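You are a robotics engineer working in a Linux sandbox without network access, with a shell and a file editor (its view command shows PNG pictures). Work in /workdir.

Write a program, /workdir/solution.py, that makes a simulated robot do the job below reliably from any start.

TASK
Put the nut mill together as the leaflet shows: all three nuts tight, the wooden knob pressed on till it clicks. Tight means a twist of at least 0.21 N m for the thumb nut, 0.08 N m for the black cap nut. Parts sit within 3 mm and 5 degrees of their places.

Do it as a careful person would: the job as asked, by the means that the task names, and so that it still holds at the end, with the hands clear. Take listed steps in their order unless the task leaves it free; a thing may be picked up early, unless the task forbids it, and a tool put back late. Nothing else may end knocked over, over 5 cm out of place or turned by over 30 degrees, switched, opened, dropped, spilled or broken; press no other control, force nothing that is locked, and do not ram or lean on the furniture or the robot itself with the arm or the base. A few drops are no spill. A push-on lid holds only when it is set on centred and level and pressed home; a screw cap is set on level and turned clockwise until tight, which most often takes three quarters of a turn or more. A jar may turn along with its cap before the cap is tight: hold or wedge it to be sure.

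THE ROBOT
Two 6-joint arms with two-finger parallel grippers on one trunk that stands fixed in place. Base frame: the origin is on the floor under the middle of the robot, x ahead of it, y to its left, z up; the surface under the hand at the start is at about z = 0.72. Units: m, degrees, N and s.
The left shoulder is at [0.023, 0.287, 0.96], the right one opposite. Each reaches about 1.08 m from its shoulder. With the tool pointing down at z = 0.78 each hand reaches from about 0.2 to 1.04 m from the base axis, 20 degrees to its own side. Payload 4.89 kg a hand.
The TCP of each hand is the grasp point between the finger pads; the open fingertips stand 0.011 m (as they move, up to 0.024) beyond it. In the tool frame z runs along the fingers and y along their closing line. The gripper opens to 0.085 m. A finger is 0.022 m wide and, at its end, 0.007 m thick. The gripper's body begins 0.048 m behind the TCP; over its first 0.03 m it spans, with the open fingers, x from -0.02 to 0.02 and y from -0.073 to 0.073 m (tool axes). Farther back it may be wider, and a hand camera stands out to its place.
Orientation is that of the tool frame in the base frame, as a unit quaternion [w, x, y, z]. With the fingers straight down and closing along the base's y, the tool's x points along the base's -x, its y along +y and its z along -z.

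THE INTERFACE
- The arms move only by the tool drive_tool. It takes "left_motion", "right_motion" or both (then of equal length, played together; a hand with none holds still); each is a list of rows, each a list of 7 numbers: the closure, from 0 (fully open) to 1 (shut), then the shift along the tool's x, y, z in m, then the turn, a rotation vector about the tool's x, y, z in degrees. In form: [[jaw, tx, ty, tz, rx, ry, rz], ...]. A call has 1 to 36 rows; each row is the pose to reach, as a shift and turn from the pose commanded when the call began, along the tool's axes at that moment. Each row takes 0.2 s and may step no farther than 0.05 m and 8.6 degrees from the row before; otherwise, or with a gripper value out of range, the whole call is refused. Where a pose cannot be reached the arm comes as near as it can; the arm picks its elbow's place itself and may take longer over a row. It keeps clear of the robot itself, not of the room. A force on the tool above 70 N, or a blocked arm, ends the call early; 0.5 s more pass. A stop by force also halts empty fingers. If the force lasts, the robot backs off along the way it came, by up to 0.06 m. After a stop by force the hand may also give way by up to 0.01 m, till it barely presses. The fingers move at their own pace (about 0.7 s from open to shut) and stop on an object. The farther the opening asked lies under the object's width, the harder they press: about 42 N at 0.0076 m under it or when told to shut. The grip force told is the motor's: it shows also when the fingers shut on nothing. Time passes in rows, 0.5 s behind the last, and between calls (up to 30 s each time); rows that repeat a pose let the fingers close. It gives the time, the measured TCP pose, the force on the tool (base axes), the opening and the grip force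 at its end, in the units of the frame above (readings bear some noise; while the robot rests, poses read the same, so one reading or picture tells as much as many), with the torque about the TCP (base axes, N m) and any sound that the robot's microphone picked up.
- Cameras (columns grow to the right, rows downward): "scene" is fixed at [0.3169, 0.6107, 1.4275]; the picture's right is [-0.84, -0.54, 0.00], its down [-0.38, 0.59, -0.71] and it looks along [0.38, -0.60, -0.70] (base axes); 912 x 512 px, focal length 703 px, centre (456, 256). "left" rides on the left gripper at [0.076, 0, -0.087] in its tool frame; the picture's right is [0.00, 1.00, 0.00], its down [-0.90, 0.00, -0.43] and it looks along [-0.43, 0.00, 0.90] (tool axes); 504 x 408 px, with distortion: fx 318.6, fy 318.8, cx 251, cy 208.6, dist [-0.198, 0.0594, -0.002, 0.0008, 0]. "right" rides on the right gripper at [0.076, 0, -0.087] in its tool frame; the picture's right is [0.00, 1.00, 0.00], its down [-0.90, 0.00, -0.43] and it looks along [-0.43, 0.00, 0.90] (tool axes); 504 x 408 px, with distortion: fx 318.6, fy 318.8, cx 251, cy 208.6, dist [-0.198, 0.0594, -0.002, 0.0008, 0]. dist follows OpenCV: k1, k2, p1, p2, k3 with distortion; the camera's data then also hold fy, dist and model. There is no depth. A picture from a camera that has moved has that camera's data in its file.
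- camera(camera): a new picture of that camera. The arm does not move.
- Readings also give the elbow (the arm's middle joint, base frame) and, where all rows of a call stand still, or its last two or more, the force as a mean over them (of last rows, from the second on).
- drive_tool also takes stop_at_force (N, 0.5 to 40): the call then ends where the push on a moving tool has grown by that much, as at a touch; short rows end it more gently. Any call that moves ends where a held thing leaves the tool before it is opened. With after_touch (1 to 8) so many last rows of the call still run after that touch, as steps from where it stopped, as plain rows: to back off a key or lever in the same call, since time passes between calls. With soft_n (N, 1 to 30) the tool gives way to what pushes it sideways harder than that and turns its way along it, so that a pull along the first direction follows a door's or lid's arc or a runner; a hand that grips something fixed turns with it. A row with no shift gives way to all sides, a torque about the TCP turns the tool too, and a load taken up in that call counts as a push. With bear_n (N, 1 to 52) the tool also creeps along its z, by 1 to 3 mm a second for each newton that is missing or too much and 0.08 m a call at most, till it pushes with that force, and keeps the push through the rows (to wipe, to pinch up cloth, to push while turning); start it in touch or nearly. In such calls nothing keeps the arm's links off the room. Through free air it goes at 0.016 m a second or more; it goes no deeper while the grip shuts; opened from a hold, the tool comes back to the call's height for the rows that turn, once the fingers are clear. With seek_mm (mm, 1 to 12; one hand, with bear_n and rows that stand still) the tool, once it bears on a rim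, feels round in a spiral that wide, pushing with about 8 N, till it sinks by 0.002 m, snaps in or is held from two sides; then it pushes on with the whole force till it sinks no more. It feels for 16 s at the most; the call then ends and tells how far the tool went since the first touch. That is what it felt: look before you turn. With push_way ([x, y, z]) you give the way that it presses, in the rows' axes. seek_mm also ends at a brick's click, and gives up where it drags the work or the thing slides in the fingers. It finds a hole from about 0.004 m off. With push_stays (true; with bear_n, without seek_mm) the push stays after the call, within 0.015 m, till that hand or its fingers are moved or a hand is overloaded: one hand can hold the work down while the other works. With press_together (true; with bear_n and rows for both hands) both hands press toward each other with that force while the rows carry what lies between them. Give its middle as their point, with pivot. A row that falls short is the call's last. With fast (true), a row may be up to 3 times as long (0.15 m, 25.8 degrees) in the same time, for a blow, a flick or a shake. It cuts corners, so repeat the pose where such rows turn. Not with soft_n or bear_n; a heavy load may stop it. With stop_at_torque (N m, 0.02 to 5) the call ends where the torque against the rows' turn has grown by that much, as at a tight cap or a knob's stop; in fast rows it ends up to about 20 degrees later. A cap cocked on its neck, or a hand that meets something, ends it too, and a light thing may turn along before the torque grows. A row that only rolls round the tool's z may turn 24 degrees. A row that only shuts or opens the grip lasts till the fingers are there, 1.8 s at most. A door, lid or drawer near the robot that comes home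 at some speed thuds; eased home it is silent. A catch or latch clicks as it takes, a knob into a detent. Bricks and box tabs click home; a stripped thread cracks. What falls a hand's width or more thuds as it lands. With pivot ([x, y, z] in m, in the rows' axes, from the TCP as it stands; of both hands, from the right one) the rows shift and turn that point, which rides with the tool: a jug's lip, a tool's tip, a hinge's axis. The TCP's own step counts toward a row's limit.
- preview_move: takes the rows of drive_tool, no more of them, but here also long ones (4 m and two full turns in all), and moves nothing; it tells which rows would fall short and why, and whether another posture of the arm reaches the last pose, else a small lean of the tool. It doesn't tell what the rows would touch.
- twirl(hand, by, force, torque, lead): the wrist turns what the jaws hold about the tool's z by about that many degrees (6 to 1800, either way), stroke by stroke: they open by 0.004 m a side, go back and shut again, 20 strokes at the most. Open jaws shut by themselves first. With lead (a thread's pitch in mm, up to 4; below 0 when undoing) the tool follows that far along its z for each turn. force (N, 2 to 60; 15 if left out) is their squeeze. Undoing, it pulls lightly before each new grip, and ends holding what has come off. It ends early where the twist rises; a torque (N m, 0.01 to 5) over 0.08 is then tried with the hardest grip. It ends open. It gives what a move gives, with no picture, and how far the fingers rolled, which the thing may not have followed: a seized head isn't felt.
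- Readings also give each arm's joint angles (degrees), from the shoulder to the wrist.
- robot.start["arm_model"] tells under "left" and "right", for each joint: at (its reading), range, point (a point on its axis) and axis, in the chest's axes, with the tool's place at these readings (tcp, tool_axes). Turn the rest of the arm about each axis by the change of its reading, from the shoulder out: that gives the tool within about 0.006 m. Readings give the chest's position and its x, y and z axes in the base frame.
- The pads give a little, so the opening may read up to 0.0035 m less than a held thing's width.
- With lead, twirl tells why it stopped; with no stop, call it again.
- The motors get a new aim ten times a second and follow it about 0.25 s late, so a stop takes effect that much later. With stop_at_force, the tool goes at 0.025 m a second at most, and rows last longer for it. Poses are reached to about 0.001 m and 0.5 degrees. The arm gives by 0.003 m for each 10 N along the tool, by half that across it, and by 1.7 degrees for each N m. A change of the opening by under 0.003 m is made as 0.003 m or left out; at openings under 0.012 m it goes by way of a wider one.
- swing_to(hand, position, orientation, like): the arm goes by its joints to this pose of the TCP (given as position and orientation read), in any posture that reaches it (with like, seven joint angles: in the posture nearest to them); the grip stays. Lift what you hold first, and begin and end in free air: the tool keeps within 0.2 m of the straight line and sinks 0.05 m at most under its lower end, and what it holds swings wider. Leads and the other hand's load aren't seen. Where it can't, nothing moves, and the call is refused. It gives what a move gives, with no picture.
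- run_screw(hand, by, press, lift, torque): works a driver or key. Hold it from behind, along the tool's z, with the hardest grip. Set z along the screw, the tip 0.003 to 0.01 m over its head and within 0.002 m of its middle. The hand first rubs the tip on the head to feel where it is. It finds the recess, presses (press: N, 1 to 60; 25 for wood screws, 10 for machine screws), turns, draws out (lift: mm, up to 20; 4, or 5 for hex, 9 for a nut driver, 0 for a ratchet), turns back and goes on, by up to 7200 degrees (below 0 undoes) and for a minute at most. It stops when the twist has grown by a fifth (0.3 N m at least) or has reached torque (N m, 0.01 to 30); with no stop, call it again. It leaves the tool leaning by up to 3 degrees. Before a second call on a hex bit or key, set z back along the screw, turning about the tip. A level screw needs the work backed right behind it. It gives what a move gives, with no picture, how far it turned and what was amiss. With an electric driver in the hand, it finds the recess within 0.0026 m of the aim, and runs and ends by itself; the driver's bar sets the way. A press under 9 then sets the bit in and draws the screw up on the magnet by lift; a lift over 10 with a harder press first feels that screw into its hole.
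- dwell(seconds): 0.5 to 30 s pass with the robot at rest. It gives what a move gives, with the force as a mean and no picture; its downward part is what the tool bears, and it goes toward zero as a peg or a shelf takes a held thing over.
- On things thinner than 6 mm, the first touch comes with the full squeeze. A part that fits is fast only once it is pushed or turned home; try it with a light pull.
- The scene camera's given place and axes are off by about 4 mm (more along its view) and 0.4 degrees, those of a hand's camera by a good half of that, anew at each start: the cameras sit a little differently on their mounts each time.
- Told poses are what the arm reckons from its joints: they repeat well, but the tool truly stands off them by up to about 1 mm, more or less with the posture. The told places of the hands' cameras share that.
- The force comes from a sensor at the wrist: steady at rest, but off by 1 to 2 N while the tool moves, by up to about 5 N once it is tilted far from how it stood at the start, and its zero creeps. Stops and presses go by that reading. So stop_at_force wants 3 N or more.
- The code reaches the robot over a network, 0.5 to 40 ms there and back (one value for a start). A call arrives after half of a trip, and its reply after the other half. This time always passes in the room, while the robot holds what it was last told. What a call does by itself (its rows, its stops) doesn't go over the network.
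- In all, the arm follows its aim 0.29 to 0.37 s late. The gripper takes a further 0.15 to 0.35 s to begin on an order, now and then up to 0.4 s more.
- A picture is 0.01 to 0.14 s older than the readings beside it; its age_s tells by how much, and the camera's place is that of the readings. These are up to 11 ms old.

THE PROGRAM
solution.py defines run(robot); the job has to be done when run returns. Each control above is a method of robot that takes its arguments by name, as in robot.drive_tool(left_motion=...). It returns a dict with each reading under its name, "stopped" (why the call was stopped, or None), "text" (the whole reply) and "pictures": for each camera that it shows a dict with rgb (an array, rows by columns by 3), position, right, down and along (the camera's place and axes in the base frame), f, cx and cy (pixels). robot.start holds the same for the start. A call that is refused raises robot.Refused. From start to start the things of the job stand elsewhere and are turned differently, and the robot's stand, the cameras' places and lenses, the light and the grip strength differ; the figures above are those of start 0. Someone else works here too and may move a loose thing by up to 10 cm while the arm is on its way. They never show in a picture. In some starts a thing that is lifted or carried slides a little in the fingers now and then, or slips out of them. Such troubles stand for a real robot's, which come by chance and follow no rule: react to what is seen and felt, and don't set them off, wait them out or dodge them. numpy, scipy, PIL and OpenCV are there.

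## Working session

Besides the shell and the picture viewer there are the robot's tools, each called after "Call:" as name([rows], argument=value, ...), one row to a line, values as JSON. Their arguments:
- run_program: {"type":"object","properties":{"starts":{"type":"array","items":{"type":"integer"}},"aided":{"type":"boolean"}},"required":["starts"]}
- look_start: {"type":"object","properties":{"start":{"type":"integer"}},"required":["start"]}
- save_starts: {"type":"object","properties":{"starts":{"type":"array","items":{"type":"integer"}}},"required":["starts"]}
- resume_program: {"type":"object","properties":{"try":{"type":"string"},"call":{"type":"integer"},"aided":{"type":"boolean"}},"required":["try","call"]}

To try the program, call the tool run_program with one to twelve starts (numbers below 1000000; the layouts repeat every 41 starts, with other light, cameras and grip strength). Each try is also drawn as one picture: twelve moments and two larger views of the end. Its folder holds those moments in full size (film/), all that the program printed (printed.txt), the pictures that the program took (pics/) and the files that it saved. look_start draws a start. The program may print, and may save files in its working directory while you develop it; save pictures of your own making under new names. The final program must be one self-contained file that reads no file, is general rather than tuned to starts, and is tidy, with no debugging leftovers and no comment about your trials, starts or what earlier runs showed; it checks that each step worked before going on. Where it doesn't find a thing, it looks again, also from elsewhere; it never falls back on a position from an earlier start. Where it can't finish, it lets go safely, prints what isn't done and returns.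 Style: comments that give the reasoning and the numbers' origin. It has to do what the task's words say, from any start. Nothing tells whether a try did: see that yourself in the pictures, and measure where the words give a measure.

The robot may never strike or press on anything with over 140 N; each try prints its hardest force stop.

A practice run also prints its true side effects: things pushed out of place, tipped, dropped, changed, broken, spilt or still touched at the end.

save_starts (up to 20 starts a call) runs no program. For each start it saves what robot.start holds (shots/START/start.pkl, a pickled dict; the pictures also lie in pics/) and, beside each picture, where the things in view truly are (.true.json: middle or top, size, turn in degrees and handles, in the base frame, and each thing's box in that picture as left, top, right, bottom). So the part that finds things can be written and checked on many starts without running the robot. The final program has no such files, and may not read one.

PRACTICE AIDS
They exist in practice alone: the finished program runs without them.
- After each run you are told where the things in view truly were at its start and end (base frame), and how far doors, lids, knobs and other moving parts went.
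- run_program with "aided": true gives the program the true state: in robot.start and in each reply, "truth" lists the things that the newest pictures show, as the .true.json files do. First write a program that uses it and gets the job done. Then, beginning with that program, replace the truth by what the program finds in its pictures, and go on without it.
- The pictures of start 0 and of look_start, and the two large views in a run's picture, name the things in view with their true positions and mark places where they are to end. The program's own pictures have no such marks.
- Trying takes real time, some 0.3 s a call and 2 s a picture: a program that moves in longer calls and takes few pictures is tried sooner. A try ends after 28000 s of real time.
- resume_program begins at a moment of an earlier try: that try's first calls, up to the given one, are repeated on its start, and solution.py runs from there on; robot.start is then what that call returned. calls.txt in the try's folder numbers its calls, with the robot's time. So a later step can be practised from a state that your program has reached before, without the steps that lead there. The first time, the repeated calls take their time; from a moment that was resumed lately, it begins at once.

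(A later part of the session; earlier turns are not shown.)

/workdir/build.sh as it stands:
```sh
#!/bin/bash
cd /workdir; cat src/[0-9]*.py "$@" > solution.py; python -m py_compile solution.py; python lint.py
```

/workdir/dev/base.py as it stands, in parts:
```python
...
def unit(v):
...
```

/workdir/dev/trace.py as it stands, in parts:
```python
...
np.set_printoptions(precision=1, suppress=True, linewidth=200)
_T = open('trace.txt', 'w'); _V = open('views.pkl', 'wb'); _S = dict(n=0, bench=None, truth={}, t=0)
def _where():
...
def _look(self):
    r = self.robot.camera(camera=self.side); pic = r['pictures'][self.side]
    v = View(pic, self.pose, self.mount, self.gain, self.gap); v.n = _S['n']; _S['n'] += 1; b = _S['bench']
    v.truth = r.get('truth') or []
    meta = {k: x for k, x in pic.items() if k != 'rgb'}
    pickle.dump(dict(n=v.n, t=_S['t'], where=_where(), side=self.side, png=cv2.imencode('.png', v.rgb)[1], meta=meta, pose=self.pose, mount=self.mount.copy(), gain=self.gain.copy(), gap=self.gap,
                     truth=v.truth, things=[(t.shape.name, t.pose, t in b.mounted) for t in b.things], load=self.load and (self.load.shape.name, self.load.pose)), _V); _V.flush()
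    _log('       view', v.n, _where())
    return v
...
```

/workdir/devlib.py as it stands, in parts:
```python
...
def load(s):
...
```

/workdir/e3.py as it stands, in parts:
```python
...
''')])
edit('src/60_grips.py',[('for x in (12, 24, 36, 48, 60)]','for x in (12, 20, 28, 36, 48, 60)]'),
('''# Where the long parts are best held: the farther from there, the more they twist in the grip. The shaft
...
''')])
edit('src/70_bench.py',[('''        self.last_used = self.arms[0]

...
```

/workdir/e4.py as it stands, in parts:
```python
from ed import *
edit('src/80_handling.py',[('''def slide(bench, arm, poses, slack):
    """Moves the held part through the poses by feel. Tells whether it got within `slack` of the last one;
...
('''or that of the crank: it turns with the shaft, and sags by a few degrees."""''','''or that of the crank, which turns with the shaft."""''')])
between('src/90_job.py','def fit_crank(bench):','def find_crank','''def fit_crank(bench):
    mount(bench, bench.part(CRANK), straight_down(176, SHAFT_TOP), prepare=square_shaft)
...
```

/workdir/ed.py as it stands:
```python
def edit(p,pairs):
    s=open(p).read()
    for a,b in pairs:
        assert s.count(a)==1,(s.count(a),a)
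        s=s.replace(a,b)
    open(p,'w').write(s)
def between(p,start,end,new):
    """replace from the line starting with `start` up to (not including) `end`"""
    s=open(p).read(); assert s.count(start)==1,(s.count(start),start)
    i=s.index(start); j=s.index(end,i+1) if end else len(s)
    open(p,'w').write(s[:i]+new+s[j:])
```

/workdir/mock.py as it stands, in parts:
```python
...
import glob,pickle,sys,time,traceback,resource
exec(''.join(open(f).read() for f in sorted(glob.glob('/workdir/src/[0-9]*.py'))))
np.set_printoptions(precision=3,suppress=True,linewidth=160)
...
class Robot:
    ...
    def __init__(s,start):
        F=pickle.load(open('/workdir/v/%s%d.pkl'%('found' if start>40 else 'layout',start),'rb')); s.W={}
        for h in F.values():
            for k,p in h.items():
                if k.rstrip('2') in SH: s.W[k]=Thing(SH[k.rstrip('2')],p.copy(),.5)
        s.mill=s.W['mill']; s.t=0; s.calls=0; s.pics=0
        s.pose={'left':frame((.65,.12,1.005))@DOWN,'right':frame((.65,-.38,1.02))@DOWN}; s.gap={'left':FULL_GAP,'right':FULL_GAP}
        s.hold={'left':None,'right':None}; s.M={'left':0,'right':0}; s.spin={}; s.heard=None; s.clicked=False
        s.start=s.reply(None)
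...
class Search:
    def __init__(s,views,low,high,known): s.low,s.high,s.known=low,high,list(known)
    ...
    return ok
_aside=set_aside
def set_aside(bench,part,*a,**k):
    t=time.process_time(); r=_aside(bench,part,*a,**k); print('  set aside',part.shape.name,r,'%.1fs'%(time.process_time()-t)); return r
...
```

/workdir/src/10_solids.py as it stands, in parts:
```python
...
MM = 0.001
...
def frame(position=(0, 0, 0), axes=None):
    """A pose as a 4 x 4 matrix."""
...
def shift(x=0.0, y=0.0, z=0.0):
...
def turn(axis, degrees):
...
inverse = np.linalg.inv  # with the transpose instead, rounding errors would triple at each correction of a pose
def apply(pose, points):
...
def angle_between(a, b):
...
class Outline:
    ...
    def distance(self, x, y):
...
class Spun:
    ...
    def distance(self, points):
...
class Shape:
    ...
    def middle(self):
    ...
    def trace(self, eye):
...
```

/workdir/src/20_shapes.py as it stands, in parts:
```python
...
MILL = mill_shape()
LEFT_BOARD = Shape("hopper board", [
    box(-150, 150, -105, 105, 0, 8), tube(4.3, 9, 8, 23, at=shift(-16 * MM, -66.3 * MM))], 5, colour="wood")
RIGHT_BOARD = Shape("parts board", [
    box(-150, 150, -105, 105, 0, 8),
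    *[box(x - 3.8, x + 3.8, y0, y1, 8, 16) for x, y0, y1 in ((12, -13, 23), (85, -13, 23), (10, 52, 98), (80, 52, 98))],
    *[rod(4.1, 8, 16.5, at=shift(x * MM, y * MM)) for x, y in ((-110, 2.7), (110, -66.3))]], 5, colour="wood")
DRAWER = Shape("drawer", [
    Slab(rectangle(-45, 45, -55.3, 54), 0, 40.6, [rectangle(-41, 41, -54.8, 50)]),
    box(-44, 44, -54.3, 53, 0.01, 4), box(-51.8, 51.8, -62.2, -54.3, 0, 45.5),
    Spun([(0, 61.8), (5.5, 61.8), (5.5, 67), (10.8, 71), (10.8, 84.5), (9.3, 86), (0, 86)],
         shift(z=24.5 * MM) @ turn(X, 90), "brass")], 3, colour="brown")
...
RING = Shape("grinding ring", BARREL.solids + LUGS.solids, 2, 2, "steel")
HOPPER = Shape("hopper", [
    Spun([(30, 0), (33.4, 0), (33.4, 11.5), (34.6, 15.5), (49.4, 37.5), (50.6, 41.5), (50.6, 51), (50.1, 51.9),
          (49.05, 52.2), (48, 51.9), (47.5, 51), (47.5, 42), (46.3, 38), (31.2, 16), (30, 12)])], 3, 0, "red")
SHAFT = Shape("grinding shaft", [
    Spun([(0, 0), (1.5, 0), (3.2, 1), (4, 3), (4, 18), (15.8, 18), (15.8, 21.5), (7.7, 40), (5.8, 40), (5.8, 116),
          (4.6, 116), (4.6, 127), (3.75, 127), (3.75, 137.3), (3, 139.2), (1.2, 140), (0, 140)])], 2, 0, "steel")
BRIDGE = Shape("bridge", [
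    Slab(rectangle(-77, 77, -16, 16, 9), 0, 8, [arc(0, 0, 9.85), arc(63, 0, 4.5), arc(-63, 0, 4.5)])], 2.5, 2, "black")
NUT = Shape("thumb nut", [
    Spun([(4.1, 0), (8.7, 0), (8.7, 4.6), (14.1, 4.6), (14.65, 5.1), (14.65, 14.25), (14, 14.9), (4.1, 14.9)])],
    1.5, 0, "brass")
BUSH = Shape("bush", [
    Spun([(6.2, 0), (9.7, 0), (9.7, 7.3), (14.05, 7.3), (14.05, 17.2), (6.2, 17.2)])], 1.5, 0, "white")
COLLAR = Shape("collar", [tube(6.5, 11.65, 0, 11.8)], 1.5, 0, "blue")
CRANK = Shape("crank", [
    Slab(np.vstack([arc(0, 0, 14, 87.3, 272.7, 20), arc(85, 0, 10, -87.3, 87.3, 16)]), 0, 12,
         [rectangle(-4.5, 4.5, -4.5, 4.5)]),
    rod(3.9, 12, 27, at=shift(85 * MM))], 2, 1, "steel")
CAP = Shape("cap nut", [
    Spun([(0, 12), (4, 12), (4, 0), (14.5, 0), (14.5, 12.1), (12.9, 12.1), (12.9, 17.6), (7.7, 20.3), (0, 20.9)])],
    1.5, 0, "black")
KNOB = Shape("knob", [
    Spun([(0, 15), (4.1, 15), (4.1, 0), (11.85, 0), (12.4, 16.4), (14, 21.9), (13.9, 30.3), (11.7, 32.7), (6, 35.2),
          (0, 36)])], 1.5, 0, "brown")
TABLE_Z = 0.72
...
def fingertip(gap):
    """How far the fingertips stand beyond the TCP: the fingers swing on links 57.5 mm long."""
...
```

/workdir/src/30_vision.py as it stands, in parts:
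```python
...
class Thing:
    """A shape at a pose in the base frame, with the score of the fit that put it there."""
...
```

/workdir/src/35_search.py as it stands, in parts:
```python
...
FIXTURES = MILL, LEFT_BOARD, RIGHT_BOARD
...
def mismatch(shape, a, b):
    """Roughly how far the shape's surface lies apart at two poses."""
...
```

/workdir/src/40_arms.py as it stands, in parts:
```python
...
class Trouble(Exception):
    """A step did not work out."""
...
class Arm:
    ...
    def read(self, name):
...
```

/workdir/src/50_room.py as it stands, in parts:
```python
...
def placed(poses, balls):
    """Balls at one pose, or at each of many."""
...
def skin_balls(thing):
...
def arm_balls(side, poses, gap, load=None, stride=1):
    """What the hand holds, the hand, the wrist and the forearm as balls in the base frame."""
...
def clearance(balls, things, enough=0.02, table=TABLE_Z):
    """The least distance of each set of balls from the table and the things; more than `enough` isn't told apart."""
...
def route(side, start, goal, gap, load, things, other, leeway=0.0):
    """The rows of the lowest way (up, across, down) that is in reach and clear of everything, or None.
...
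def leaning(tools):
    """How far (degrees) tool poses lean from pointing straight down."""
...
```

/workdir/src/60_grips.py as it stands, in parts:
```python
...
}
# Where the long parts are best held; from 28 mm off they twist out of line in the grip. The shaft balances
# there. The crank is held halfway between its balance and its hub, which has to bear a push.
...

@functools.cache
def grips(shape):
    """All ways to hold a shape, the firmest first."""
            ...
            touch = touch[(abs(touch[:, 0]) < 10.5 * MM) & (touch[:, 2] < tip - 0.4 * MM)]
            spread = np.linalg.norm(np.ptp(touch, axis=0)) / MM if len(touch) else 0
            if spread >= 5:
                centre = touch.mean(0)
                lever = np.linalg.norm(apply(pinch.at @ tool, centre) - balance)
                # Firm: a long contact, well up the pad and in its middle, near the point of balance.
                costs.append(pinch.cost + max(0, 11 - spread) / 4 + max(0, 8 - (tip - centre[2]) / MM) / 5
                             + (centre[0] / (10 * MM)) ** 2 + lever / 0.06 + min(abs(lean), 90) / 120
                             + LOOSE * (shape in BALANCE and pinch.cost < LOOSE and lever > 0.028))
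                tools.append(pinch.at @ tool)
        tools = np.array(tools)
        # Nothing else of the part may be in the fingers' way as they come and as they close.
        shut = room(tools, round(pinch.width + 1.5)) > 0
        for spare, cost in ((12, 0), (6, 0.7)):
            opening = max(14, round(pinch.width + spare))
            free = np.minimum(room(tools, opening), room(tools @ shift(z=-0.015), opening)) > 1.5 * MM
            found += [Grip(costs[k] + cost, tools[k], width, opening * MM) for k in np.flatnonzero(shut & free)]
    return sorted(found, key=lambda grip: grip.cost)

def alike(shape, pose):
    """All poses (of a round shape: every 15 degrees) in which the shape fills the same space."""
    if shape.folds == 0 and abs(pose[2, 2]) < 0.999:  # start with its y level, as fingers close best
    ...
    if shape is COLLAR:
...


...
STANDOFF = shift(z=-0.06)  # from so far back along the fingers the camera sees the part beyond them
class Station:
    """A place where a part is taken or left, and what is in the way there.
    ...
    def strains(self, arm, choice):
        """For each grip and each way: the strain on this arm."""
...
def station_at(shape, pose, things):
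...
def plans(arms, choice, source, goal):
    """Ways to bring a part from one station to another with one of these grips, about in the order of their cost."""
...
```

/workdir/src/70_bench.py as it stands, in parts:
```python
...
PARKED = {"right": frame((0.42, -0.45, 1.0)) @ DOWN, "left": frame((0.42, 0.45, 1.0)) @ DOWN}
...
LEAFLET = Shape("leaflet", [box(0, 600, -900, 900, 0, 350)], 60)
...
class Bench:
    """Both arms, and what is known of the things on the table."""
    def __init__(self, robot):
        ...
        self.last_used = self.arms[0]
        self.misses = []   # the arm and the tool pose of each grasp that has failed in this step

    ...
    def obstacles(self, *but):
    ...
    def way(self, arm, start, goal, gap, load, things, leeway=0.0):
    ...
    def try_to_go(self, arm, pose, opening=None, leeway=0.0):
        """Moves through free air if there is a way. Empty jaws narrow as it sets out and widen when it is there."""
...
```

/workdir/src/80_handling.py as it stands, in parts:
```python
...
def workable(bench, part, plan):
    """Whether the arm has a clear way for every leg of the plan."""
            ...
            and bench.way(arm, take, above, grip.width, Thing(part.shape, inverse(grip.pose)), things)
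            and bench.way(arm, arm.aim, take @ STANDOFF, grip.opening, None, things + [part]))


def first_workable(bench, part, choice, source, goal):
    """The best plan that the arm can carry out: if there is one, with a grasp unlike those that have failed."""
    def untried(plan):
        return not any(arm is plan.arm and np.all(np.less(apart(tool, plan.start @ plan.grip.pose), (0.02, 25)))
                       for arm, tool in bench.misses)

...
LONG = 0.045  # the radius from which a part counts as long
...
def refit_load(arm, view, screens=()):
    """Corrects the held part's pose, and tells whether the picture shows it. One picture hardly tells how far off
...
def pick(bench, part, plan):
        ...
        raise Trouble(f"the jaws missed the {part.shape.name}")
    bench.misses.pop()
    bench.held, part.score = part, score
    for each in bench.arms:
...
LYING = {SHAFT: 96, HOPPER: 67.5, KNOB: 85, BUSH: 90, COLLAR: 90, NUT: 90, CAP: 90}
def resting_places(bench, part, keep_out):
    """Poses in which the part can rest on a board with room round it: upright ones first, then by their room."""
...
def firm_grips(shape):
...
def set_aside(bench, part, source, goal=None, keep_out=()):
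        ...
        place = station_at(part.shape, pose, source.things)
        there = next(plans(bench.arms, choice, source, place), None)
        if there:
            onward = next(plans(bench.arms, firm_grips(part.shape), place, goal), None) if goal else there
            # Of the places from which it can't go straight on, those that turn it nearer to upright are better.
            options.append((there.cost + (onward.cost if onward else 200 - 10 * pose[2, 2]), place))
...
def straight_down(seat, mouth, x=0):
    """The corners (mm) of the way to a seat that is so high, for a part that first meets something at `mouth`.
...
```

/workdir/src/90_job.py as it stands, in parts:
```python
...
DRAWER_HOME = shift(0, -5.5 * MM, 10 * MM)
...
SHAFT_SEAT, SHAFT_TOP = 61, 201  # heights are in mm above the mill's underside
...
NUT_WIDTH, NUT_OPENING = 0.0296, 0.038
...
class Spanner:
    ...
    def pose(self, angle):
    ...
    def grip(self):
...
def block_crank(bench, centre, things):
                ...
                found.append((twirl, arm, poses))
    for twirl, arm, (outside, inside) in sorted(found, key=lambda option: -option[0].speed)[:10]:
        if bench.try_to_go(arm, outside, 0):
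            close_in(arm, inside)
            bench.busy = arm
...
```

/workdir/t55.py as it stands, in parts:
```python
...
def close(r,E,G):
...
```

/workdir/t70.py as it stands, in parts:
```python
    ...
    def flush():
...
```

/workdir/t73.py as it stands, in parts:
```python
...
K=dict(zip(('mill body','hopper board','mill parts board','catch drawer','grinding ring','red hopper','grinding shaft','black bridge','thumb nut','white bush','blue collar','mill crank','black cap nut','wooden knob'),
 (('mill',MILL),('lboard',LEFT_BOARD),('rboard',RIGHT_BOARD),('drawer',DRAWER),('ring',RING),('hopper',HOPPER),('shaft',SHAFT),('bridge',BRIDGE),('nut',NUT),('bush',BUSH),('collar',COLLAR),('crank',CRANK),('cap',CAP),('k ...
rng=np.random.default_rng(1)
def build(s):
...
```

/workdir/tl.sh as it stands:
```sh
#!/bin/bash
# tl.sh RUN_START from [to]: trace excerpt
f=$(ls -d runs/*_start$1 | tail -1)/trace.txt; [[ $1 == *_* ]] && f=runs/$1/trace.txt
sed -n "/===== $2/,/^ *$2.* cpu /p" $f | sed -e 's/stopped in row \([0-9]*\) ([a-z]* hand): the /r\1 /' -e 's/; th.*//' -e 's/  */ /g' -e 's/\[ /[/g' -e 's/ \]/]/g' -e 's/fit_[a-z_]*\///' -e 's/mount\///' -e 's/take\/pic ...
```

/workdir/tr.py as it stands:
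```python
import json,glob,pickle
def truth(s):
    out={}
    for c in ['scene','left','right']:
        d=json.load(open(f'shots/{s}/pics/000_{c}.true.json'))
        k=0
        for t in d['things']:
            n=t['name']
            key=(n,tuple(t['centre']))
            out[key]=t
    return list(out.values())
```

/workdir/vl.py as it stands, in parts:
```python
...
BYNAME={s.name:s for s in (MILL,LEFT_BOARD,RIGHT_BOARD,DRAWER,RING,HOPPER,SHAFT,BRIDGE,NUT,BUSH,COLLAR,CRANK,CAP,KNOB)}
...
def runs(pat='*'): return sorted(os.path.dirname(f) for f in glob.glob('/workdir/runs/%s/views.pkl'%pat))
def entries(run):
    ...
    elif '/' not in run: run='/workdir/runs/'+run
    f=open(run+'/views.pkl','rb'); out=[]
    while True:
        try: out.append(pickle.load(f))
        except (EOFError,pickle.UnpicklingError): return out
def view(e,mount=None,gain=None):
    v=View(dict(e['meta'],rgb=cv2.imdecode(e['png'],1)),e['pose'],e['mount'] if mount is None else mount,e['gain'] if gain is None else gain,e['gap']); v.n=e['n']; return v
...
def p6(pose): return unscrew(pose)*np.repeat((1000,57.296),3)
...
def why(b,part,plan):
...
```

```bash
cd /workdir && pkill -f mock.py; cat > t74.py <<'E'
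from vl import *
src=open('src/60_grips.py').read()
i=src.index('@functools.cache\ndef grips'); j=src.index('def alike')
INFO={}
exec(src[i:j].replace("                tools.append(pinch.at @ tool)","                tools.append(pinch.at @ tool); INFO[tuple(np.round(tools[-1],5).ravel())]=(lever/MM,spread,lean,z,aside,deep,(tip-centre[2])/MM)"))
for g in grips(SHAFT):
    lever,spread,lean,z,aside,deep,up=INFO[tuple(np.round(g.pose,5).ravel())]
    if lean in(45,60,30) and z>=70 and g.opening>0.02 and g.cost%5<2.3 and z<101: print('%.1f'%g.cost,p6(g.pose)[:3],'lean',lean,'aim',z,aside,deep,'lever %.0f spread %.0f up %.1f'%(lever,spread,up))
E
python t74.py | sort -k7,7n -k9,9n | awk 'NR<=70' | sed 's/  */ /g' | paste - - | cut -c1-170; python mock.py 45 v | sed -n '/== crank/,$p' | head -30
```

```text
1.0 [10.4 0. 82.9] lean 60 aim 70 -6 9 lever 27 spread 24 up 12.5	1.0 [13. 0. 84.4] lean 60 aim 70 -6 6 lever 27 spread 24 up 9.5
1.0 [14.3 0. 85.2] lean 60 aim 70 -6 4.5 lever 27 spread 24 up 8.0	1.3 [15.6 0. 85.9] lean 60 aim 70 -6 3 lever 27 spread 24 up 6.5
5.9 [11. 0. 89.4] lean 45 aim 70 -6 3 lever 30 spread 26 up 10.1	5.9 [12.4 0. 90.9] lean 45 aim 70 -6 1 lever 32 spread 23 up 9.1
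6.1 [10.4 0. 92.9] lean 60 aim 80 -6 9 lever 37 spread 24 up 12.5	6.1 [11. 0. 99.4] lean 45 aim 80 -6 3 lever 40 spread 26 up 10.1
6.1 [13. 0. 94.4] lean 60 aim 80 -6 6 lever 37 spread 24 up 9.5	6.1 [14.3 0. 95.2] lean 60 aim 80 -6 4.5 lever 37 spread 24 up 8.0
6.4 [15.6 0. 95.9] lean 60 aim 80 -6 3 lever 37 spread 24 up 6.5	6.5 [17.4 0. 86.9] lean 60 aim 70 -6 1 lever 29 spread 20 up 5.5
6.7 [17.4 0. 96.9] lean 60 aim 80 -6 1 lever 39 spread 20 up 5.5	0.7 [11. 0. 81.] lean 45 aim 70 0 9 lever 21 spread 26 up 9.7
0.8 [10.8 0. 76.2] lean 60 aim 70 0 12 lever 20 spread 24 up 12.0	0.8 [13.1 0. 83.1] lean 45 aim 70 0 6 lever 24 spread 21 up 8.5
0.8 [13.4 0. 77.7] lean 60 aim 70 0 9 lever 20 spread 24 up 9.0	0.9 [14.1 0. 84.1] lean 45 aim 70 0 4.5 lever 24 spread 19 up 7.7
1.2 [15.2 0. 85.2] lean 45 aim 70 0 3 lever 26 spread 17 up 6.9	1.2 [16. 0. 79.2] lean 60 aim 70 0 6 lever 21 spread 23 up 6.3
1.5 [16.6 0. 86.6] lean 45 aim 70 0 1 lever 27 spread 14 up 5.9	1.6 [18.6 0. 80.7] lean 60 aim 70 0 3 lever 23 spread 17 up 4.8
2.0 [20.4 0. 81.7] lean 60 aim 70 0 1 lever 26 spread 13 up 3.8	5.9 [10. 0. 87.3] lean 30 aim 70 0 4.5 lever 28 spread 25 up 11.9
5.9 [10.7 0. 88.6] lean 30 aim 70 0 3 lever 29 spread 24 up 10.8	5.9 [11. 0. 91.] lean 45 aim 80 0 9 lever 31 spread 26 up 9.7
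6.0 [10.8 0. 86.2] lean 60 aim 80 0 12 lever 30 spread 24 up 12.0	6.0 [11.7 0. 90.4] lean 30 aim 70 0 1 lever 30 spread 21 up 10.1
6.0 [13.1 0. 93.1] lean 45 aim 80 0 6 lever 33 spread 21 up 8.5	6.0 [13.4 0. 87.7] lean 60 aim 80 0 9 lever 30 spread 24 up 9.0
6.1 [10. 0. 97.3] lean 30 aim 80 0 4.5 lever 39 spread 25 up 11.9	6.1 [10.7 0. 98.6] lean 30 aim 80 0 3 lever 39 spread 24 up 10.8
6.1 [14.1 0. 94.1] lean 45 aim 80 0 4.5 lever 34 spread 19 up 7.7	6.2 [ 9.2 0. 106. ] lean 30 aim 90 0 6 lever 48 spread 27 up 12.5
6.2 [ 9.2 0. 116. ] lean 30 aim 100 0 6 lever 55 spread 22 up 10.3	6.2 [10.8 0. 96.2] lean 60 aim 90 0 12 lever 40 spread 24 up 12.0
6.2 [13.4 0. 97.7] lean 60 aim 90 0 9 lever 40 spread 24 up 9.0	6.3 [ 4.1 0. 119. ] lean 30 aim 100 -6 6 lever 55 spread 22 up 10.3
6.3 [15.2 0. 95.2] lean 45 aim 80 0 3 lever 35 spread 17 up 6.9	6.4 [16. 0. 89.2] lean 60 aim 80 0 6 lever 30 spread 23 up 6.3
6.5 [ 14.4 0. 103. ] lean 30 aim 90 6 6 lever 41 spread 15 up 7.3	6.5 [16. 0. 99.2] lean 60 aim 90 0 6 lever 40 spread 23 up 6.3
6.6 [16.6 0. 96.6] lean 45 aim 80 0 1 lever 37 spread 14 up 5.9	6.7 [ 14.4 0. 113. ] lean 30 aim 100 6 6 lever 51 spread 15 up 7.3
6.7 [ 17.3 0. 100. ] lean 60 aim 90 0 4.5 lever 42 spread 20 up 5.5	6.8 [18.6 0. 90.7] lean 60 aim 80 0 3 lever 33 spread 17 up 4.8
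6.9 [ 17.3 0. 110. ] lean 60 aim 100 0 4.5 lever 52 spread 20 up 5.5	7.2 [20.4 0. 91.7] lean 60 aim 80 0 1 lever 35 spread 13 up 3.8
0.6 [11. 0. 72.5] lean 45 aim 70 6 15 lever 13 spread 26 up 10.1	0.7 [11.2 0. 69.6] lean 60 aim 70 6 15 lever 13 spread 24 up 11.5
0.7 [13.1 0. 74.6] lean 45 aim 70 6 12 lever 15 spread 22 up 8.5	0.7 [13.8 0. 71.1] lean 60 aim 70 6 12 lever 13 spread 24 up 8.5
0.8 [11. 0. 82.5] lean 45 aim 80 6 15 lever 23 spread 26 up 10.1	0.8 [11.4 0. 77.8] lean 30 aim 70 6 12 lever 18 spread 22 up 10.3
0.9 [11.2 0. 79.6] lean 60 aim 80 6 15 lever 23 spread 24 up 11.5	0.9 [12.9 0. 80.4] lean 30 aim 70 6 9 lever 20 spread 18 up 9.0
0.9 [13.1 0. 84.6] lean 45 aim 80 6 12 lever 25 spread 22 up 8.5	0.9 [13.8 0. 81.1] lean 60 aim 80 6 12 lever 23 spread 24 up 8.5
1.0 [15.2 0. 76.7] lean 45 aim 70 6 9 lever 17 spread 18 up 6.9	1.1 [16.4 0. 72.6] lean 60 aim 70 6 9 lever 14 spread 22 up 6.0
1.2 [15.2 0. 86.7] lean 45 aim 80 6 9 lever 27 spread 18 up 6.9	1.3 [16.4 0. 82.6] lean 60 aim 80 6 9 lever 24 spread 22 up 6.0
1.4 [15.2 0. 84.3] lean 30 aim 70 6 4.5 lever 22 spread 13 up 6.7	1.5 [17.3 0. 78.8] lean 45 aim 70 6 6 lever 20 spread 13 up 5.6
1.6 [19. 0. 74.1] lean 60 aim 70 6 6 lever 17 spread 16 up 4.5	1.7 [15.9 0. 85.6] lean 30 aim 70 6 3 lever 23 spread 12 up 5.6
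1.7 [18.4 0. 79.9] lean 45 aim 70 6 4.5 lever 21 spread 11 up 4.9	1.8 [19. 0. 84.1] lean 60 aim 80 6 6 lever 27 spread 16 up 4.5
1.9 [20.3 0. 74.8] lean 60 aim 70 6 4.5 lever 18 spread 13 up 3.7	5.9 [11. 0. 92.5] lean 45 aim 90 6 15 lever 33 spread 26 up 10.1
== crank sim 45 cpu 3.7
   holds cap 29.0 right lean 0
   let go cap [ -0.003   0.007 194.001] axis [-0.005  0.001  1.   ]
cap nut: the right hand has no clear way
cap nut: the right hand has no clear way
== cap nut sim 64 cpu 7.0
Not done: cap nut, crank turned for the knob, knob, shaft centred, crank as in the leaflet
sim 712 cpu 51 calls 287 pics 98 rss 148 ['99388', '48852', '0']
```

```bash
cd /workdir && python - <<'E'
from ed import *
edit('src/60_grips.py',[('from 28 mm off','from 35 mm off'),('lever > 0.028','lever > 0.035')])
edit('mock.py',[("_aside=set_aside\n","""_tr=Trouble.__init__
def _tr2(s,*a): print('  TROUBLE',a[0],'/'.join(f.name for f in traceback.extract_stack()[3:-1] if f.name not in('drive','move','<lambda>','persist','run'))); Exception.__init__(s,*a)
Trouble.__init__=_tr2
_aside=set_aside
""")])
E
export OMP_NUM_THREADS=1 OPENBLAS_NUM_THREADS=1; python mock.py 45 v | sed -n '/== crank/,$p' | head -30 & (sed -e "s#/workdir/src/#/workdir/src_024/#" mock.py > /tmp/mock24.py; python /tmp/mock24.py 45 | tail -4); wait
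```

```text
  TROUBLE the right hand has no clear way fit_cap/tighten/__init__/go
cap nut: the right hand has no clear way
Not done: cap nut, crank turned for the knob, knob, shaft centred, crank as in the leaflet
sim 706 cpu 51 calls 286 pics 98 rss 145 ['97432', '48092', '0']
== crank sim 45 cpu 3.8
   holds cap 29.0 right lean 0
   let go cap [ -0.003   0.007 194.   ] axis [-0.005  0.001  1.   ]
  TROUBLE the right hand has no clear way fit_cap/tighten/__init__/go
cap nut: the right hand has no clear way
  TROUBLE the right hand has no clear way fit_cap/tighten/__init__/go
cap nut: the right hand has no clear way
== cap nut sim 65 cpu 8.8
Not done: cap nut, crank turned for the knob, knob, shaft centred, crank as in the leaflet
sim 714 cpu 54 calls 288 pics 98 rss 145 ['96888', '47968', '0']
```

```bash
cd /workdir && python - <<'E'
from ed import *
edit('src/90_job.py',[('''    for twirl, arm, (outside, inside) in sorted(found, key=lambda option: -option[0].speed)[:10]:
        if bench.try_to_go(arm, outside, 0):
''','''    for twirl, arm, (outside, inside) in sorted(found, key=lambda option: -option[0].speed)[:20]:
        side, over_nut = twirl.arm.side, frame(centre) @ twirl.grip @ STANDOFF
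        passable = route(side, PARKED[side], over_nut, NUT_OPENING, None, bench.obstacles(), arm_balls(arm.side, inside, 0))
        if passable and bench.try_to_go(arm, outside, 0):
''')])
E
./build.sh; export OMP_NUM_THREADS=1 OPENBLAS_NUM_THREADS=1; (nohup python mock.py 45 43 47 49 53 55 63 15 16 17 18 19 20 21 23 24 25 26 27 > v/m0.log 2>&1 &  nohup python mock.py 42 44 48 52 54 28 29 30 31 32 33 34 35 36 37 38 39 40 > v/m1.log 2>&1 & ); sleep 560; cat v/m0.log v/m1.log | grep -v "^The nut\|few edge\|slow" | cut -c1-110
```

```text
dups []
unused []
unused methods []
long []
#### start 45
sim 878 cpu 53 calls 379 pics 108 rss 147 ['100160', '47840', '0']
#### start 43
  set aside grinding shaft True 9.6s
sim 947 cpu 51 calls 399 pics 114 rss 152 ['100484', '47840', '0']
#### start 47
  set aside cap nut True 4.2s
  set aside drawer True 1.5s
  set aside grinding shaft True 11.2s
sim 1017 cpu 72 calls 423 pics 122 rss 162 ['106800', '48608', '0']
#### start 49
  set aside grinding shaft True 10.6s
  set aside cap nut True 15.0s
sim 953 cpu 73 calls 403 pics 116 rss 162 ['109508', '48608', '0']
#### start 53
  set aside grinding shaft True 9.4s
sim 1028 cpu 59 calls 399 pics 112 rss 163 ['112092', '48608', '0']
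#### start 55
sim 909 cpu 45 calls 386 pics 110 rss 170 ['112880', '48608', '0']
#### start 63
  set aside knob True 6.0s
  set aside grinding shaft True 8.7s
  set aside bush True 14.7s
  set aside bush True 8.3s
sim 1349 cpu 110 calls 508 pics 128 rss 170 ['113188', '48608', '0']
#### start 15
sim 930 cpu 43 calls 392 pics 110 rss 170 ['116560', '48608', '0']
#### start 42
sim 917 cpu 56 calls 389 pics 110 rss 148 ['98056', '48848', '0']
#### start 44
  set aside drawer True 5.2s
  set aside bush True 8.2s
sim 977 cpu 73 calls 390 pics 116 rss 162 ['105860', '48848', '0']
#### start 48
  set aside thumb nut True 3.6s
  set aside thumb nut True 4.2s
  set aside grinding shaft True 10.8s
sim 1019 cpu 63 calls 421 pics 122 rss 162 ['108060', '48848', '0']
#### start 52
  set aside bush True 5.8s
  set aside thumb nut True 3.0s
  set aside grinding shaft True 12.0s
sim 1003 cpu 66 calls 419 pics 122 rss 162 ['108424', '48848', '0']
#### start 54
  set aside grinding shaft True 11.4s
sim 970 cpu 57 calls 393 pics 112 rss 164 ['107188', '48848', '0']
#### start 28
  set aside grinding shaft True 9.9s
  set aside crank True 3.8s
sim 992 cpu 61 calls 401 pics 118 rss 164 ['106976', '48848', '0']
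#### start 29
  set aside grinding shaft True 10.5s
sim 951 cpu 65 calls 388 pics 114 rss 164 ['112240', '48848', '0']
#### start 30
sim 891 cpu 37 calls 382 pics 108 rss 167 ['111120', '48848', '0']
#### start 31
  set aside bush True 3.7s
  set aside thumb nut True 6.7s
  set aside knob True 8.0s
  set aside grinding shaft True 9.9s
sim 1069 cpu 72 calls 441 pics 126 rss 169 ['113592', '48848', '0']
```

```bash
cd /workdir && cat > t75.py <<'E'
"""in-hand refits on real views; also with the belief wrong by a 30 degree swing"""
from vl import *
class A: pass
n=bad=0
for r in runs('02[1-4]*'):
    E=entries(r); taken=None
    for e in E:
        if e['where'].endswith('pick') and e['load']: taken=e['pose']
        if e['load'] and e['where'].endswith('insert') and BYNAME[e['load'][0]].radius>LONG:
            a=A(); a.load=Thing(BYNAME[e['load'][0]],e['load'][1].copy()); a.gap=e['gap']; a.taken=taken; v=view(e)
            c=time.process_time(); seen=refit_load(a,v); c=time.process_time()-c; ang=angle_between(a.load.axis,e['load'][1][:3,2]); good=a.load.pose.copy(); n+=1
            out=''
            if e['load'][0] in('grinding shaft','crank'):
                pads=shift(z=fingertip(a.gap)-6*MM)
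                for s in (30,-30):
                    a.load.pose=pads@turn(Y,s)@inverse(pads)@good; seen2=refit_load(a,v); out+=' | %d: seen %d left %.0f'%(s,seen2,angle_between(a.load.axis,good[:3,2]))
            if not seen or ang>4 or out: print(r[-7:],e['n'],e['load'][0][-6:],'seen',int(seen),'swing %.0f cpu %.1f'%(ang,c),out,flush=True)
print(n)
E
OMP_NUM_THREADS=1 python t75.py; cat v/m0.log v/m1.log | grep -v "^The nut\|few edge\|slow\|set aside.*True" | cut -c1-110 | paste - - | cut -c1-70
```

```text
tart104 54  shaft seen 1 swing 2 cpu 1.1  | 30: seen 1 left 0 | -30: seen 1 left 0
tart120 43  shaft seen 1 swing 1 cpu 0.7  | 30: seen 1 left 0 | -30: seen 1 left 0
tart120 99 crank seen 1 swing 0 cpu 1.0  | 30: seen 1 left 0 | -30: seen 1 left 0
tart121 43  shaft seen 1 swing 0 cpu 0.8  | 30: seen 1 left 0 | -30: seen 1 left 0
tart121 88 crank seen 1 swing 2 cpu 0.9  | 30: seen 1 left 0 | -30: seen 1 left 0
start82 39  shaft seen 1 swing 1 cpu 0.9  | 30: seen 1 left 3 | -30: seen 1 left 0
start82 88 crank seen 1 swing 0 cpu 0.8  | 30: seen 1 left 0 | -30: seen 1 left 0
start88 29 drawer seen 1 swing 7 cpu 1.4 
start88 63  shaft seen 1 swing 1 cpu 0.9  | 30: seen 1 left 1 | -30: seen 1 left 0
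start88 108 crank seen 1 swing 0 cpu 0.7  | 30: seen 1 left 0 | -30: seen 1 left 0
start92 39  shaft seen 1 swing 1 cpu 0.8  | 30: seen 1 left 1 | -30: seen 1 left 1
start92 88 crank seen 1 swing 0 cpu 0.6  | 30: seen 1 left 0 | -30: seen 1 left 0
start96 39  shaft seen 1 swing 0 cpu 0.8  | 30: seen 1 left 0 | -30: seen 1 left 0
start96 85 crank seen 1 swing 1 cpu 0.9  | 30: seen 1 left 0 | -30: seen 1 left 0
tart163 50  shaft seen 1 swing 1 cpu 0.9  | 30: seen 1 left 1 | -30: seen 1 left 0
tart163 108 crank seen 1 swing 0 cpu 0.7  | 30: seen 1 left 0 | -30: seen 1 left 0
tart213 62  shaft seen 1 swing 0 cpu 1.1  | 30: seen 1 left 1 | -30: seen 1 left 0
tart213 108 crank seen 1 swing 1 cpu 0.7  | 30: seen 1 left 0 | -30: seen 1 left 0
tart214 40  shaft seen 1 swing 1 cpu 0.8  | 30: seen 1 left 1 | -30: seen 1 left 0
tart214 104 crank seen 1 swing 0 cpu 0.8  | 30: seen 1 left 0 | -30: seen 1 left 0
tart234 51  shaft seen 1 swing 4 cpu 0.9  | 30: seen 1 left 0 | -30: seen 1 left 0
tart240 51  shaft seen 1 swing 0 cpu 0.8  | 30: seen 1 left 5 | -30: seen 1 left 4
tart240 52  shaft seen 1 swing 5 cpu 0.7  | 30: seen 1 left 1 | -30: seen 1 left 1
tart240 111 crank seen 1 swing 0 cpu 0.6  | 30: seen 1 left 0 | -30: seen 1 left 0
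59
#### start 45	sim 878 cpu 53 calls 379 pics 108 rss 147 ['100160', '47
#### start 43	sim 947 cpu 51 calls 399 pics 114 rss 152 ['100484', '47
#### start 47	sim 1017 cpu 72 calls 423 pics 122 rss 162 ['106800', '4
#### start 49	sim 953 cpu 73 calls 403 pics 116 rss 162 ['109508', '48
#### start 53	sim 1028 cpu 59 calls 399 pics 112 rss 163 ['112092', '4
#### start 55	sim 909 cpu 45 calls 386 pics 110 rss 170 ['112880', '48
#### start 63	sim 1349 cpu 110 calls 508 pics 128 rss 170 ['113188', '
#### start 15	sim 930 cpu 43 calls 392 pics 110 rss 170 ['116560', '48
#### start 16	sim 946 cpu 51 calls 395 pics 112 rss 170 ['112572', '48
#### start 17	sim 947 cpu 59 calls 395 pics 112 rss 170 ['116640', '48
#### start 42	sim 917 cpu 56 calls 389 pics 110 rss 148 ['98056', '488
#### start 44	sim 977 cpu 73 calls 390 pics 116 rss 162 ['105860', '48
#### start 48	sim 1019 cpu 63 calls 421 pics 122 rss 162 ['108060', '4
#### start 52	sim 1003 cpu 66 calls 419 pics 122 rss 162 ['108424', '4
#### start 54	sim 970 cpu 57 calls 393 pics 112 rss 164 ['107188', '48
#### start 28	sim 992 cpu 61 calls 401 pics 118 rss 164 ['106976', '48
#### start 29	sim 951 cpu 65 calls 388 pics 114 rss 164 ['112240', '48
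#### start 30	sim 891 cpu 37 calls 382 pics 108 rss 167 ['111120', '48
#### start 31	sim 1069 cpu 72 calls 441 pics 126 rss 169 ['113592', '4
#### start 32	sim 964 cpu 51 calls 401 pics 114 rss 169 ['111964', '48
#### start 33	sim 917 cpu 39 calls 385 pics 108 rss 169 ['114992', '48
```

```bash
cd /workdir && python - <<'E'
from ed import *
edit('src/80_handling.py',[('    bench.misses.pop()\n',''),('with a grasp unlike those that have failed.','with a grasp unlike those tried before.')])
edit('src/70_bench.py',[('self.misses = []   # the arm and the tool pose of each grasp that has failed in this step','self.grasps = []   # the arm and the tool pose of each grasp tried in this step')])
E
sed -i 's/bench\.misses/bench.grasps/g' src/*.py; ./build.sh; ./tl.sh 88 drawer 150 | grep -A8 PLAN | grep "PLAN\|load" | head; sleep 400; cat v/m0.log v/m1.log | grep -v "^The nut\|few edge\|slow\|set aside.*True" | cut -c1-110 | awk '/^####/{printf "\n%s:",$3; next} /^sim/{printf " %s/%s",$2,$4; next} {printf " | %s",$0}' | tr '\n' ';'
```

```text
dups []
unused []
unused methods []
long []
 PLAN cap nut right cost 1.6/0.7 width 30 lean 0 -> 0 grip [-0. 0. 25.8]
 load cap nut 20 score 0.41 moved [0.1 -0. -0.] ERR [0.4 0.6 0.7] tilt 0/0
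 PLAN drawer left cost 1.1/0.9 width 8 lean 0 -> 0 grip [-28. -58.2 47.5]
 load drawer 24 score 0.59 moved [-0.4 0.2 0.3] ERR [0.2 0.3 -0.2] tilt 1/0
 PLAN drawer right cost 2.5/1.8 width 4 lean 0 -> 0 grip [-43. -36. 42.4]
 load drawer 28 score 0.41 moved [-0. 0.6 -0.2] ERR [-0.1 0.9 0.5] tilt 1/0
;45: 878/53;43: 947/51;47: 1017/72;49: 953/73;53: 1028/59;55: 909/45;63: 1349/110;15: 930/43;16: 946/51;17: 947/59;18: 1154/82;19: 951/46;20: 896/40;21: 997/62;23: 1029/45;24: 1020/83;25: |   TROUBLE no grip suits the grinding shaft mount/take | grinding shaft: no grip suits the grinding shaft |   TROUBLE no grip suits the grinding shaft mount/take | grinding shaft: no grip suits the grinding shaft | Not done: grinding shaft, bridge, first thumb nut, second thumb nut, bush, collar, crank, cap nut, crank turne 496/117;42: 917/56;44: 977/73;48: 1019/63;52: 1003/66;54: 970/57;28: 992/61;29: 951/65;30: 891/37;31: 1069/72;32: 964/51;33: 917/39;34: 940/63;35: 950/55;36: 910/38;37: 919/46;38: 1007/58;39: 924/42;40: 940/59
```

```bash
cd /workdir && python - <<'E'
from vl import *
from tr import truth as tru
for t in tru(25):
    if t['name'] in('grinding shaft','hopper board','mill body'): print({k:t[k] for k in('name','centre','yaw','tilt')})
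O=pickle.load(open('v/layout25.pkl','rb'))[0]
print(O['shaft'].round(3).tolist(), apply(O['shaft'],SHAFT.middle)*1000)
print(clearance(skin_balls(Thing(SHAFT,O['shaft'])),[Thing(LEFT_BOARD,O['lboard']),Thing(MILL,O['mill'])]))
E=entries('020_start66'); e=E[-1]
for n,p,m in E[20]['things']:
    if n in('grinding shaft','hopper board'): print(n,p.round(3).tolist())
E
grep "PLAN grinding sh\|=====\|TROUBLE" runs/020_start66/trace.txt | head -20 | cut -c1-120; tail -8 v/m0.log | cut -c1-100
```

```text
{'name': 'mill body', 'centre': [0.744, -0.142, 0.805], 'yaw': -90.0, 'tilt': 0}
{'name': 'grinding shaft', 'centre': [0.704, 0.139, 0.739], 'yaw': -100.0, 'tilt': 96}
{'name': 'hopper board', 'centre': [0.756, 0.138, 0.731], 'yaw': -92.0, 'tilt': 0}
[[-0.086, -0.345, 0.935, 0.639], [-0.501, -0.796, -0.34, 0.163], [0.861, -0.497, -0.105, 0.746], [0.0, 0.0, 0.0, 1.0]] [704.  139.  738.4]
6.938893903907228e-18
===== find the parts
TROUBLE the parts board is not to be seen survey/survey_side
TROUBLE the mill body isn't where it was check_mill/refit_mill
TROUBLE the parts board is not to be seen survey/survey_side
TROUBLE the mill body isn't where it was check_mill/refit_mill
TROUBLE the parts board is not to be seen survey/survey_side
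  set aside grinding shaft True 11.1s
  set aside grinding shaft True 11.1s
  set aside grinding shaft True 11.5s
  TROUBLE no grip suits the grinding shaft mount/take
grinding shaft: no grip suits the grinding shaft
  slow grinding shaft cpu 107
Not done: grinding shaft, bridge, first thumb nut, second thumb nut, bush, collar, crank, cap nut, c
sim 496 cpu 117 calls 161 pics 73 rss 184 ['121044', '48608', '0']
```

```bash
cd /workdir && cat > t76.py <<'E'
from vl import *
import vl
L=int(sys.argv[1])
SH=dict(mill=MILL,lboard=LEFT_BOARD,rboard=RIGHT_BOARD,drawer=DRAWER,ring=RING,hopper=HOPPER,shaft=SHAFT,bridge=BRIDGE,nut=NUT,bush=BUSH,collar=COLLAR,crank=CRANK,cap=CAP,knob=KNOB)
O=pickle.load(open('v/layout%d.pkl'%L,'rb'))[0]
b=Bench(vl._R); W={k:Thing(SH[k.rstrip('2')],p,.5) for k,p in O.items()}; b.mill=W['mill']; b.things=[W['mill']]+[t for k,t in W.items() if k!='mill']
b.leaflet=[Thing(LEAFLET, shift(b.mill.middle[0] + 0.28, b.mill.middle[1], TABLE_Z))]
M=b.mill.pose; W['drawer'].pose=M@DRAWER_HOME; W['ring'].pose=M@shift(z=.08); W['hopper'].pose=M@shift(z=.0915); b.mounted=[W[k] for k in('drawer','ring','hopper')]
part=W['shaft']; corners=straight_down(SHAFT_SEAT,126); way=np.array([frame(np.multiply(c,MM)) for c in corners]); ends=np.array([way[0],shift(z=3.5*MM)@way[-1]])
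ways=np.array([M@ends@turn(Z,15*k) for k in range(24)]); things=b.obstacles(part); goal=Station(ways,things); source=station_at(SHAFT,part.pose,things)
G=firm_grips(SHAFT); print(len(G))
for arm in b.arms:
    S=goal.strains(arm,G); ok=[(g,s) for g,s in zip(G,S) if np.isfinite(s.min())]
    print(arm.side,len(ok),sorted({round(leaning(g.pose)) for g,s in ok}),*['%.1f %s lean %.0f n %d;'%(g.cost,p6(g.pose)[:3],leaning(g.pose),np.isfinite(s).sum()) for g,s in ok if leaning(g.pose)>40][:6])
for pose in resting_places(b,part,[]):
    place=station_at(SHAFT,pose,things); P=list(itertools.islice(plans(b.arms,G,place,goal),30)); old=part.pose; part.pose=pose
    print(pose[:3,3]*1000,'dir %.0f'%np.degrees(np.arctan2(pose[1,2],pose[0,2])),len(P),*(['%.1f'%P[0].cost,P[0].arm.side,p6(P[0].grip.pose)[:3],sum(bool(workable(b,part,p)) for p in P[:10]),why(b,part,P[0])] if P else [])); part.pose=old
E
python t76.py 25 | cut -c1-260
```

```text
1702
right 146 [30, 45, 60] 0.9 [ 8.8  0.  87.3] lean 45 n 6; 0.9 [ 6.7  0.  85.2] lean 45 n 3; 0.9 [-8.8  0.  87.3] lean 45 n 8; 0.9 [-6.7  0.  85.2] lean 45 n 5; 0.9 [ 9.9  0.  88.4] lean 45 n 6; 0.9 [-9.9  0.  88.4] lean 45 n 8;
left 146 [30, 45, 60] 0.9 [ 8.8  0.  87.3] lean 45 n 5; 0.9 [ 6.7  0.  85.2] lean 45 n 3; 0.9 [-8.8  0.  87.3] lean 45 n 6; 0.9 [-6.7  0.  85.2] lean 45 n 4; 0.9 [ 9.9  0.  88.4] lean 45 n 5; 0.9 [-9.9  0.  88.4] lean 45 n 6;
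[758.4  57.6 745.8] dir 58 0
[766.6  17.3 745.8] dir 118 12 3.6 right [-17.3   0.   88.8] 10 {'reach': np.True_, 'clear': '5.1', 'carry': True, 'ends': array([ 0.3, 20. ]), 'come': True}
[752.2  28.4 745.8] dir 88 12 3.7 left [-17.3   0.   88.8] 10 {'reach': np.True_, 'clear': '5.1', 'carry': True, 'ends': array([ 0.3, 20. ]), 'come': True}
[792.3  21.9 745.8] dir 148 30 3.7 right [-17.3   0.   88.8] 10 {'reach': np.True_, 'clear': '5.1', 'carry': True, 'ends': array([ 0.3, 20. ]), 'come': True}
[761.2 138.1 745.8] dir -62 20 3.5 right [-17.3   0.   88.8] 0 {'reach': np.True_, 'clear': '-0.6', 'carry': True, 'ends': array([ 0.3, 20. ]), 'come': True}
[756.3 147.6 745.8] dir -92 0
[801.4  16.3 745.8] dir 178 30 3.6 left [17.3  0.  88.8] 10 {'reach': np.True_, 'clear': '5.1', 'carry': True, 'ends': array([-0., 20.]), 'come': True}
[794.   71.4 745.8] dir -152 30 3.6 left [17.3  0.  88.8] 1 {'reach': np.True_, 'clear': '0.6', 'carry': True, 'ends': array([-0., 20.]), 'come': True}
[770.8 137.8 745.8] dir -122 2 6.6 right [-20.9   0.   92.4] 2 {'reach': np.True_, 'clear': '7.3', 'carry': True, 'ends': array([ 0.7, 20. ]), 'come': True}
[711.7  24.7 745.8] dir 28 0
[714.2  94.2 745.8] dir -32 0
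[702.2  19.8 745.8] dir -2 0
[ 729.8 -267.7  745.8] dir -120 12 3.7 right [-17.3   0.   88.8] 10 {'reach': np.True_, 'clear': '5.1', 'carry': True, 'ends': array([ 0.3, 20. ]), 'come': True}
[ 695.  -258.4  745.8] dir -90 12 3.6 right [-17.3   0.   88.8] 10 {'reach': np.True_, 'clear': '5.1', 'carry': True, 'ends': array([ 0.3, 20. ]), 'come': True}
[ 695.  -517.6  745.8] dir 90 1 6.7 right [-20.9   0.   92.4] 1 {'reach': np.True_, 'clear': '7.3', 'carry': True, 'ends': array([ 0.1, 20. ]), 'come': True}
[ 660.2 -287.7  745.8] dir -60 0
[ 660.2 -408.3  745.8] dir 60 0
[ 654.7 -473.2  745.8] dir -30 0
```

```bash
cd /workdir && python - <<'E'
from ed import *
edit('src/80_handling.py',[('grip.opening, None, things + [part]))','grip.opening, None, things + [Thing(part.shape, plan.start)]))'),
('''        there = next(plans(bench.arms, choice, source, place), None)
        if there:
            onward = next(plans(bench.arms, firm_grips(part.shape), place, goal), None) if goal else there
''','''        there = mismatch(part.shape, pose, part.pose) > 0.02 and next(plans(bench.arms, choice, source, place), None)
        if there:
            onward = first_workable(bench, part, firm_grips(part.shape), place, goal) if goal else there
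''')])
E
./build.sh; tail -9 v/m0.log | grep -v "set aside" | cut -c1-100; export OMP_NUM_THREADS=1 OPENBLAS_NUM_THREADS=1; (nohup python mock.py 25 26 27 63 41 43 > v/m0.log 2>&1 &  nohup python mock.py 18 24 51 50 49 46 > v/m1.log 2>&1 & ); sleep 500; cat v/m0.log v/m1.log | grep -v "^The nut\|few edge\|slow" | cut -c1-110 | awk '/^####/{printf "\n%s:",$3; next} /^sim/{printf " %s/%s",$2,$4; next} {printf " | %s",$0}' | sed 's/  */ /g'
```

```text
dups []
unused []
unused methods []
long []
  slow grinding shaft cpu 107
Not done: grinding shaft, bridge, first thumb nut, second thumb nut, bush, collar, crank, cap nut, c
sim 496 cpu 117 calls 161 pics 73 rss 184 ['121044', '48608', '0']
#### start 26
The nut mill is put together.
sim 895 cpu 43 calls 379 pics 108 rss 184 ['121044', '48608', '0']
#### start 27
The nut mill is put together.
sim 910 cpu 41 calls 381 pics 108 rss 184 ['121044', '48608', '0']

25: | set aside grinding shaft True 13.3s | set aside knob True 8.7s 963/85
26: 895/40
27: 910/42
63: | set aside knob True 4.9s | set aside grinding shaft True 8.4s | set aside bush True 13.8s | set aside bush True 6.2s 1349/97
41: | set aside crank True 7.0s | set aside knob True 6.4s 1014/58
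43: | set aside grinding shaft True 10.0s 947/50
18: | set aside thumb nut True 5.8s | set aside thumb nut True 4.9s | set aside drawer True 48.2s 1154/134
24: | set aside grinding shaft True 9.0s | set aside bush True 10.8s | set aside bush True 9.0s 1020/83
51: | set aside bush True 8.3s 955/54
50: | set aside cap nut True 16.7s 976/61
49: | set aside grinding shaft True 10.3s | set aside cap nut True 16.2s 953/72
46: | set aside grinding shaft True 8.8s | set aside knob True 4.8s 971/52
```

```bash
cd /workdir && python - <<'E'
from ed import *
edit('dev/trace.py',[("_V = open('views.pkl', 'wb'); ",""),("    pickle.dump(dict(n=v.n","    _V = open('views%s.pkl' % (v.n // 70 or ''), 'ab')\n    pickle.dump(dict(n=v.n"),("_V); _V.flush()","_V); _V.close()"),("tries=4","tries=5")])
edit('vl.py',[("""    f=open(run+'/views.pkl','rb'); out=[]
    while True:
        try: out.append(pickle.load(f))
        except (EOFError,pickle.UnpicklingError): return out
""","""    out=[]
    for name in sorted(glob.glob(run+'/views*.pkl')):
        f=open(name,'rb')
        while True:
            try: out.append(pickle.load(f))
            except (EOFError,pickle.UnpicklingError): break
    return out
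""")])
edit('mock.py',[("'found' if start>40 else 'layout'","'found' if 40<start<1000 else 'layout'")])
E
cat > t77.py <<'E'
"""fuzzed layouts v/layout{1000+i}.pkl: layout i%41 with random lying directions and three parts moved"""
from t73 import *
SH={k:s for k,s in K.values()}; SH['nut2']=NUT
for i in range(123):
    O=build(i%41)
    if len(O)<15: print(i,'missing'); continue
    for k in rng.choice([k for k in O if SH[k] not in FIXTURES],3,replace=False):
        shape=SH[k]; others=[Thing(SH[n],p) for n,p in O.items() if n!=k]; m=apply(O[k],shape.middle)
        for _ in range(60):
            lying=shape in LYING and (shape is SHAFT or rng.random()<(.8 if shape is KNOB else .25 if shape in(BUSH,COLLAR) else .05))
            R=turn(Z,rng.uniform(0,360))@turn(Y,LYING[shape] if lying else 0); d=rng.normal(size=2); xy=m[:2]+unit(d)*rng.uniform(.02,.1)
            p=frame((*xy,0))@R@frame(-shape.middle); z0=TABLE_Z-apply(p,shape.skin)[:,2].min()
            def fits(lift):
                q=shift(z=z0+lift)@p; B=skin_balls(Thing(shape,q)); low=B[B[:,2]<TABLE_Z+lift+3*MM]
                on=lift==0 or all(min(t.distance(x[None,:3])[0] for t in others if t.shape in FIXTURES)<3.5*MM for x in low[::3])
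                return on and clearance(placed(shift(z=4*MM),B),others)>3*MM and q
            q=next((q for q in map(fits,(0,.008)) if q is not False and q is not np.False_),None)
            if q is not None and q[0,3]<O['mill'][0,3]+.17: O[k]=q; break
    pickle.dump({0:O},open('v/layout%d.pkl'%(1000+i),'wb'))
E
time python t77.py; ls v/layout1???.pkl | wc -l; OMP_NUM_THREADS=1 python mock.py 1001 | tail -5
```

```text
123
#### start 1001
  slow collar cpu 15
The nut mill is put together.
sim 932 cpu 60 calls 393 pics 110 rss 151 ['102596', '48844', '0']
real	2m26.764s
user	2m26.255s
sys	0m0.476s
```

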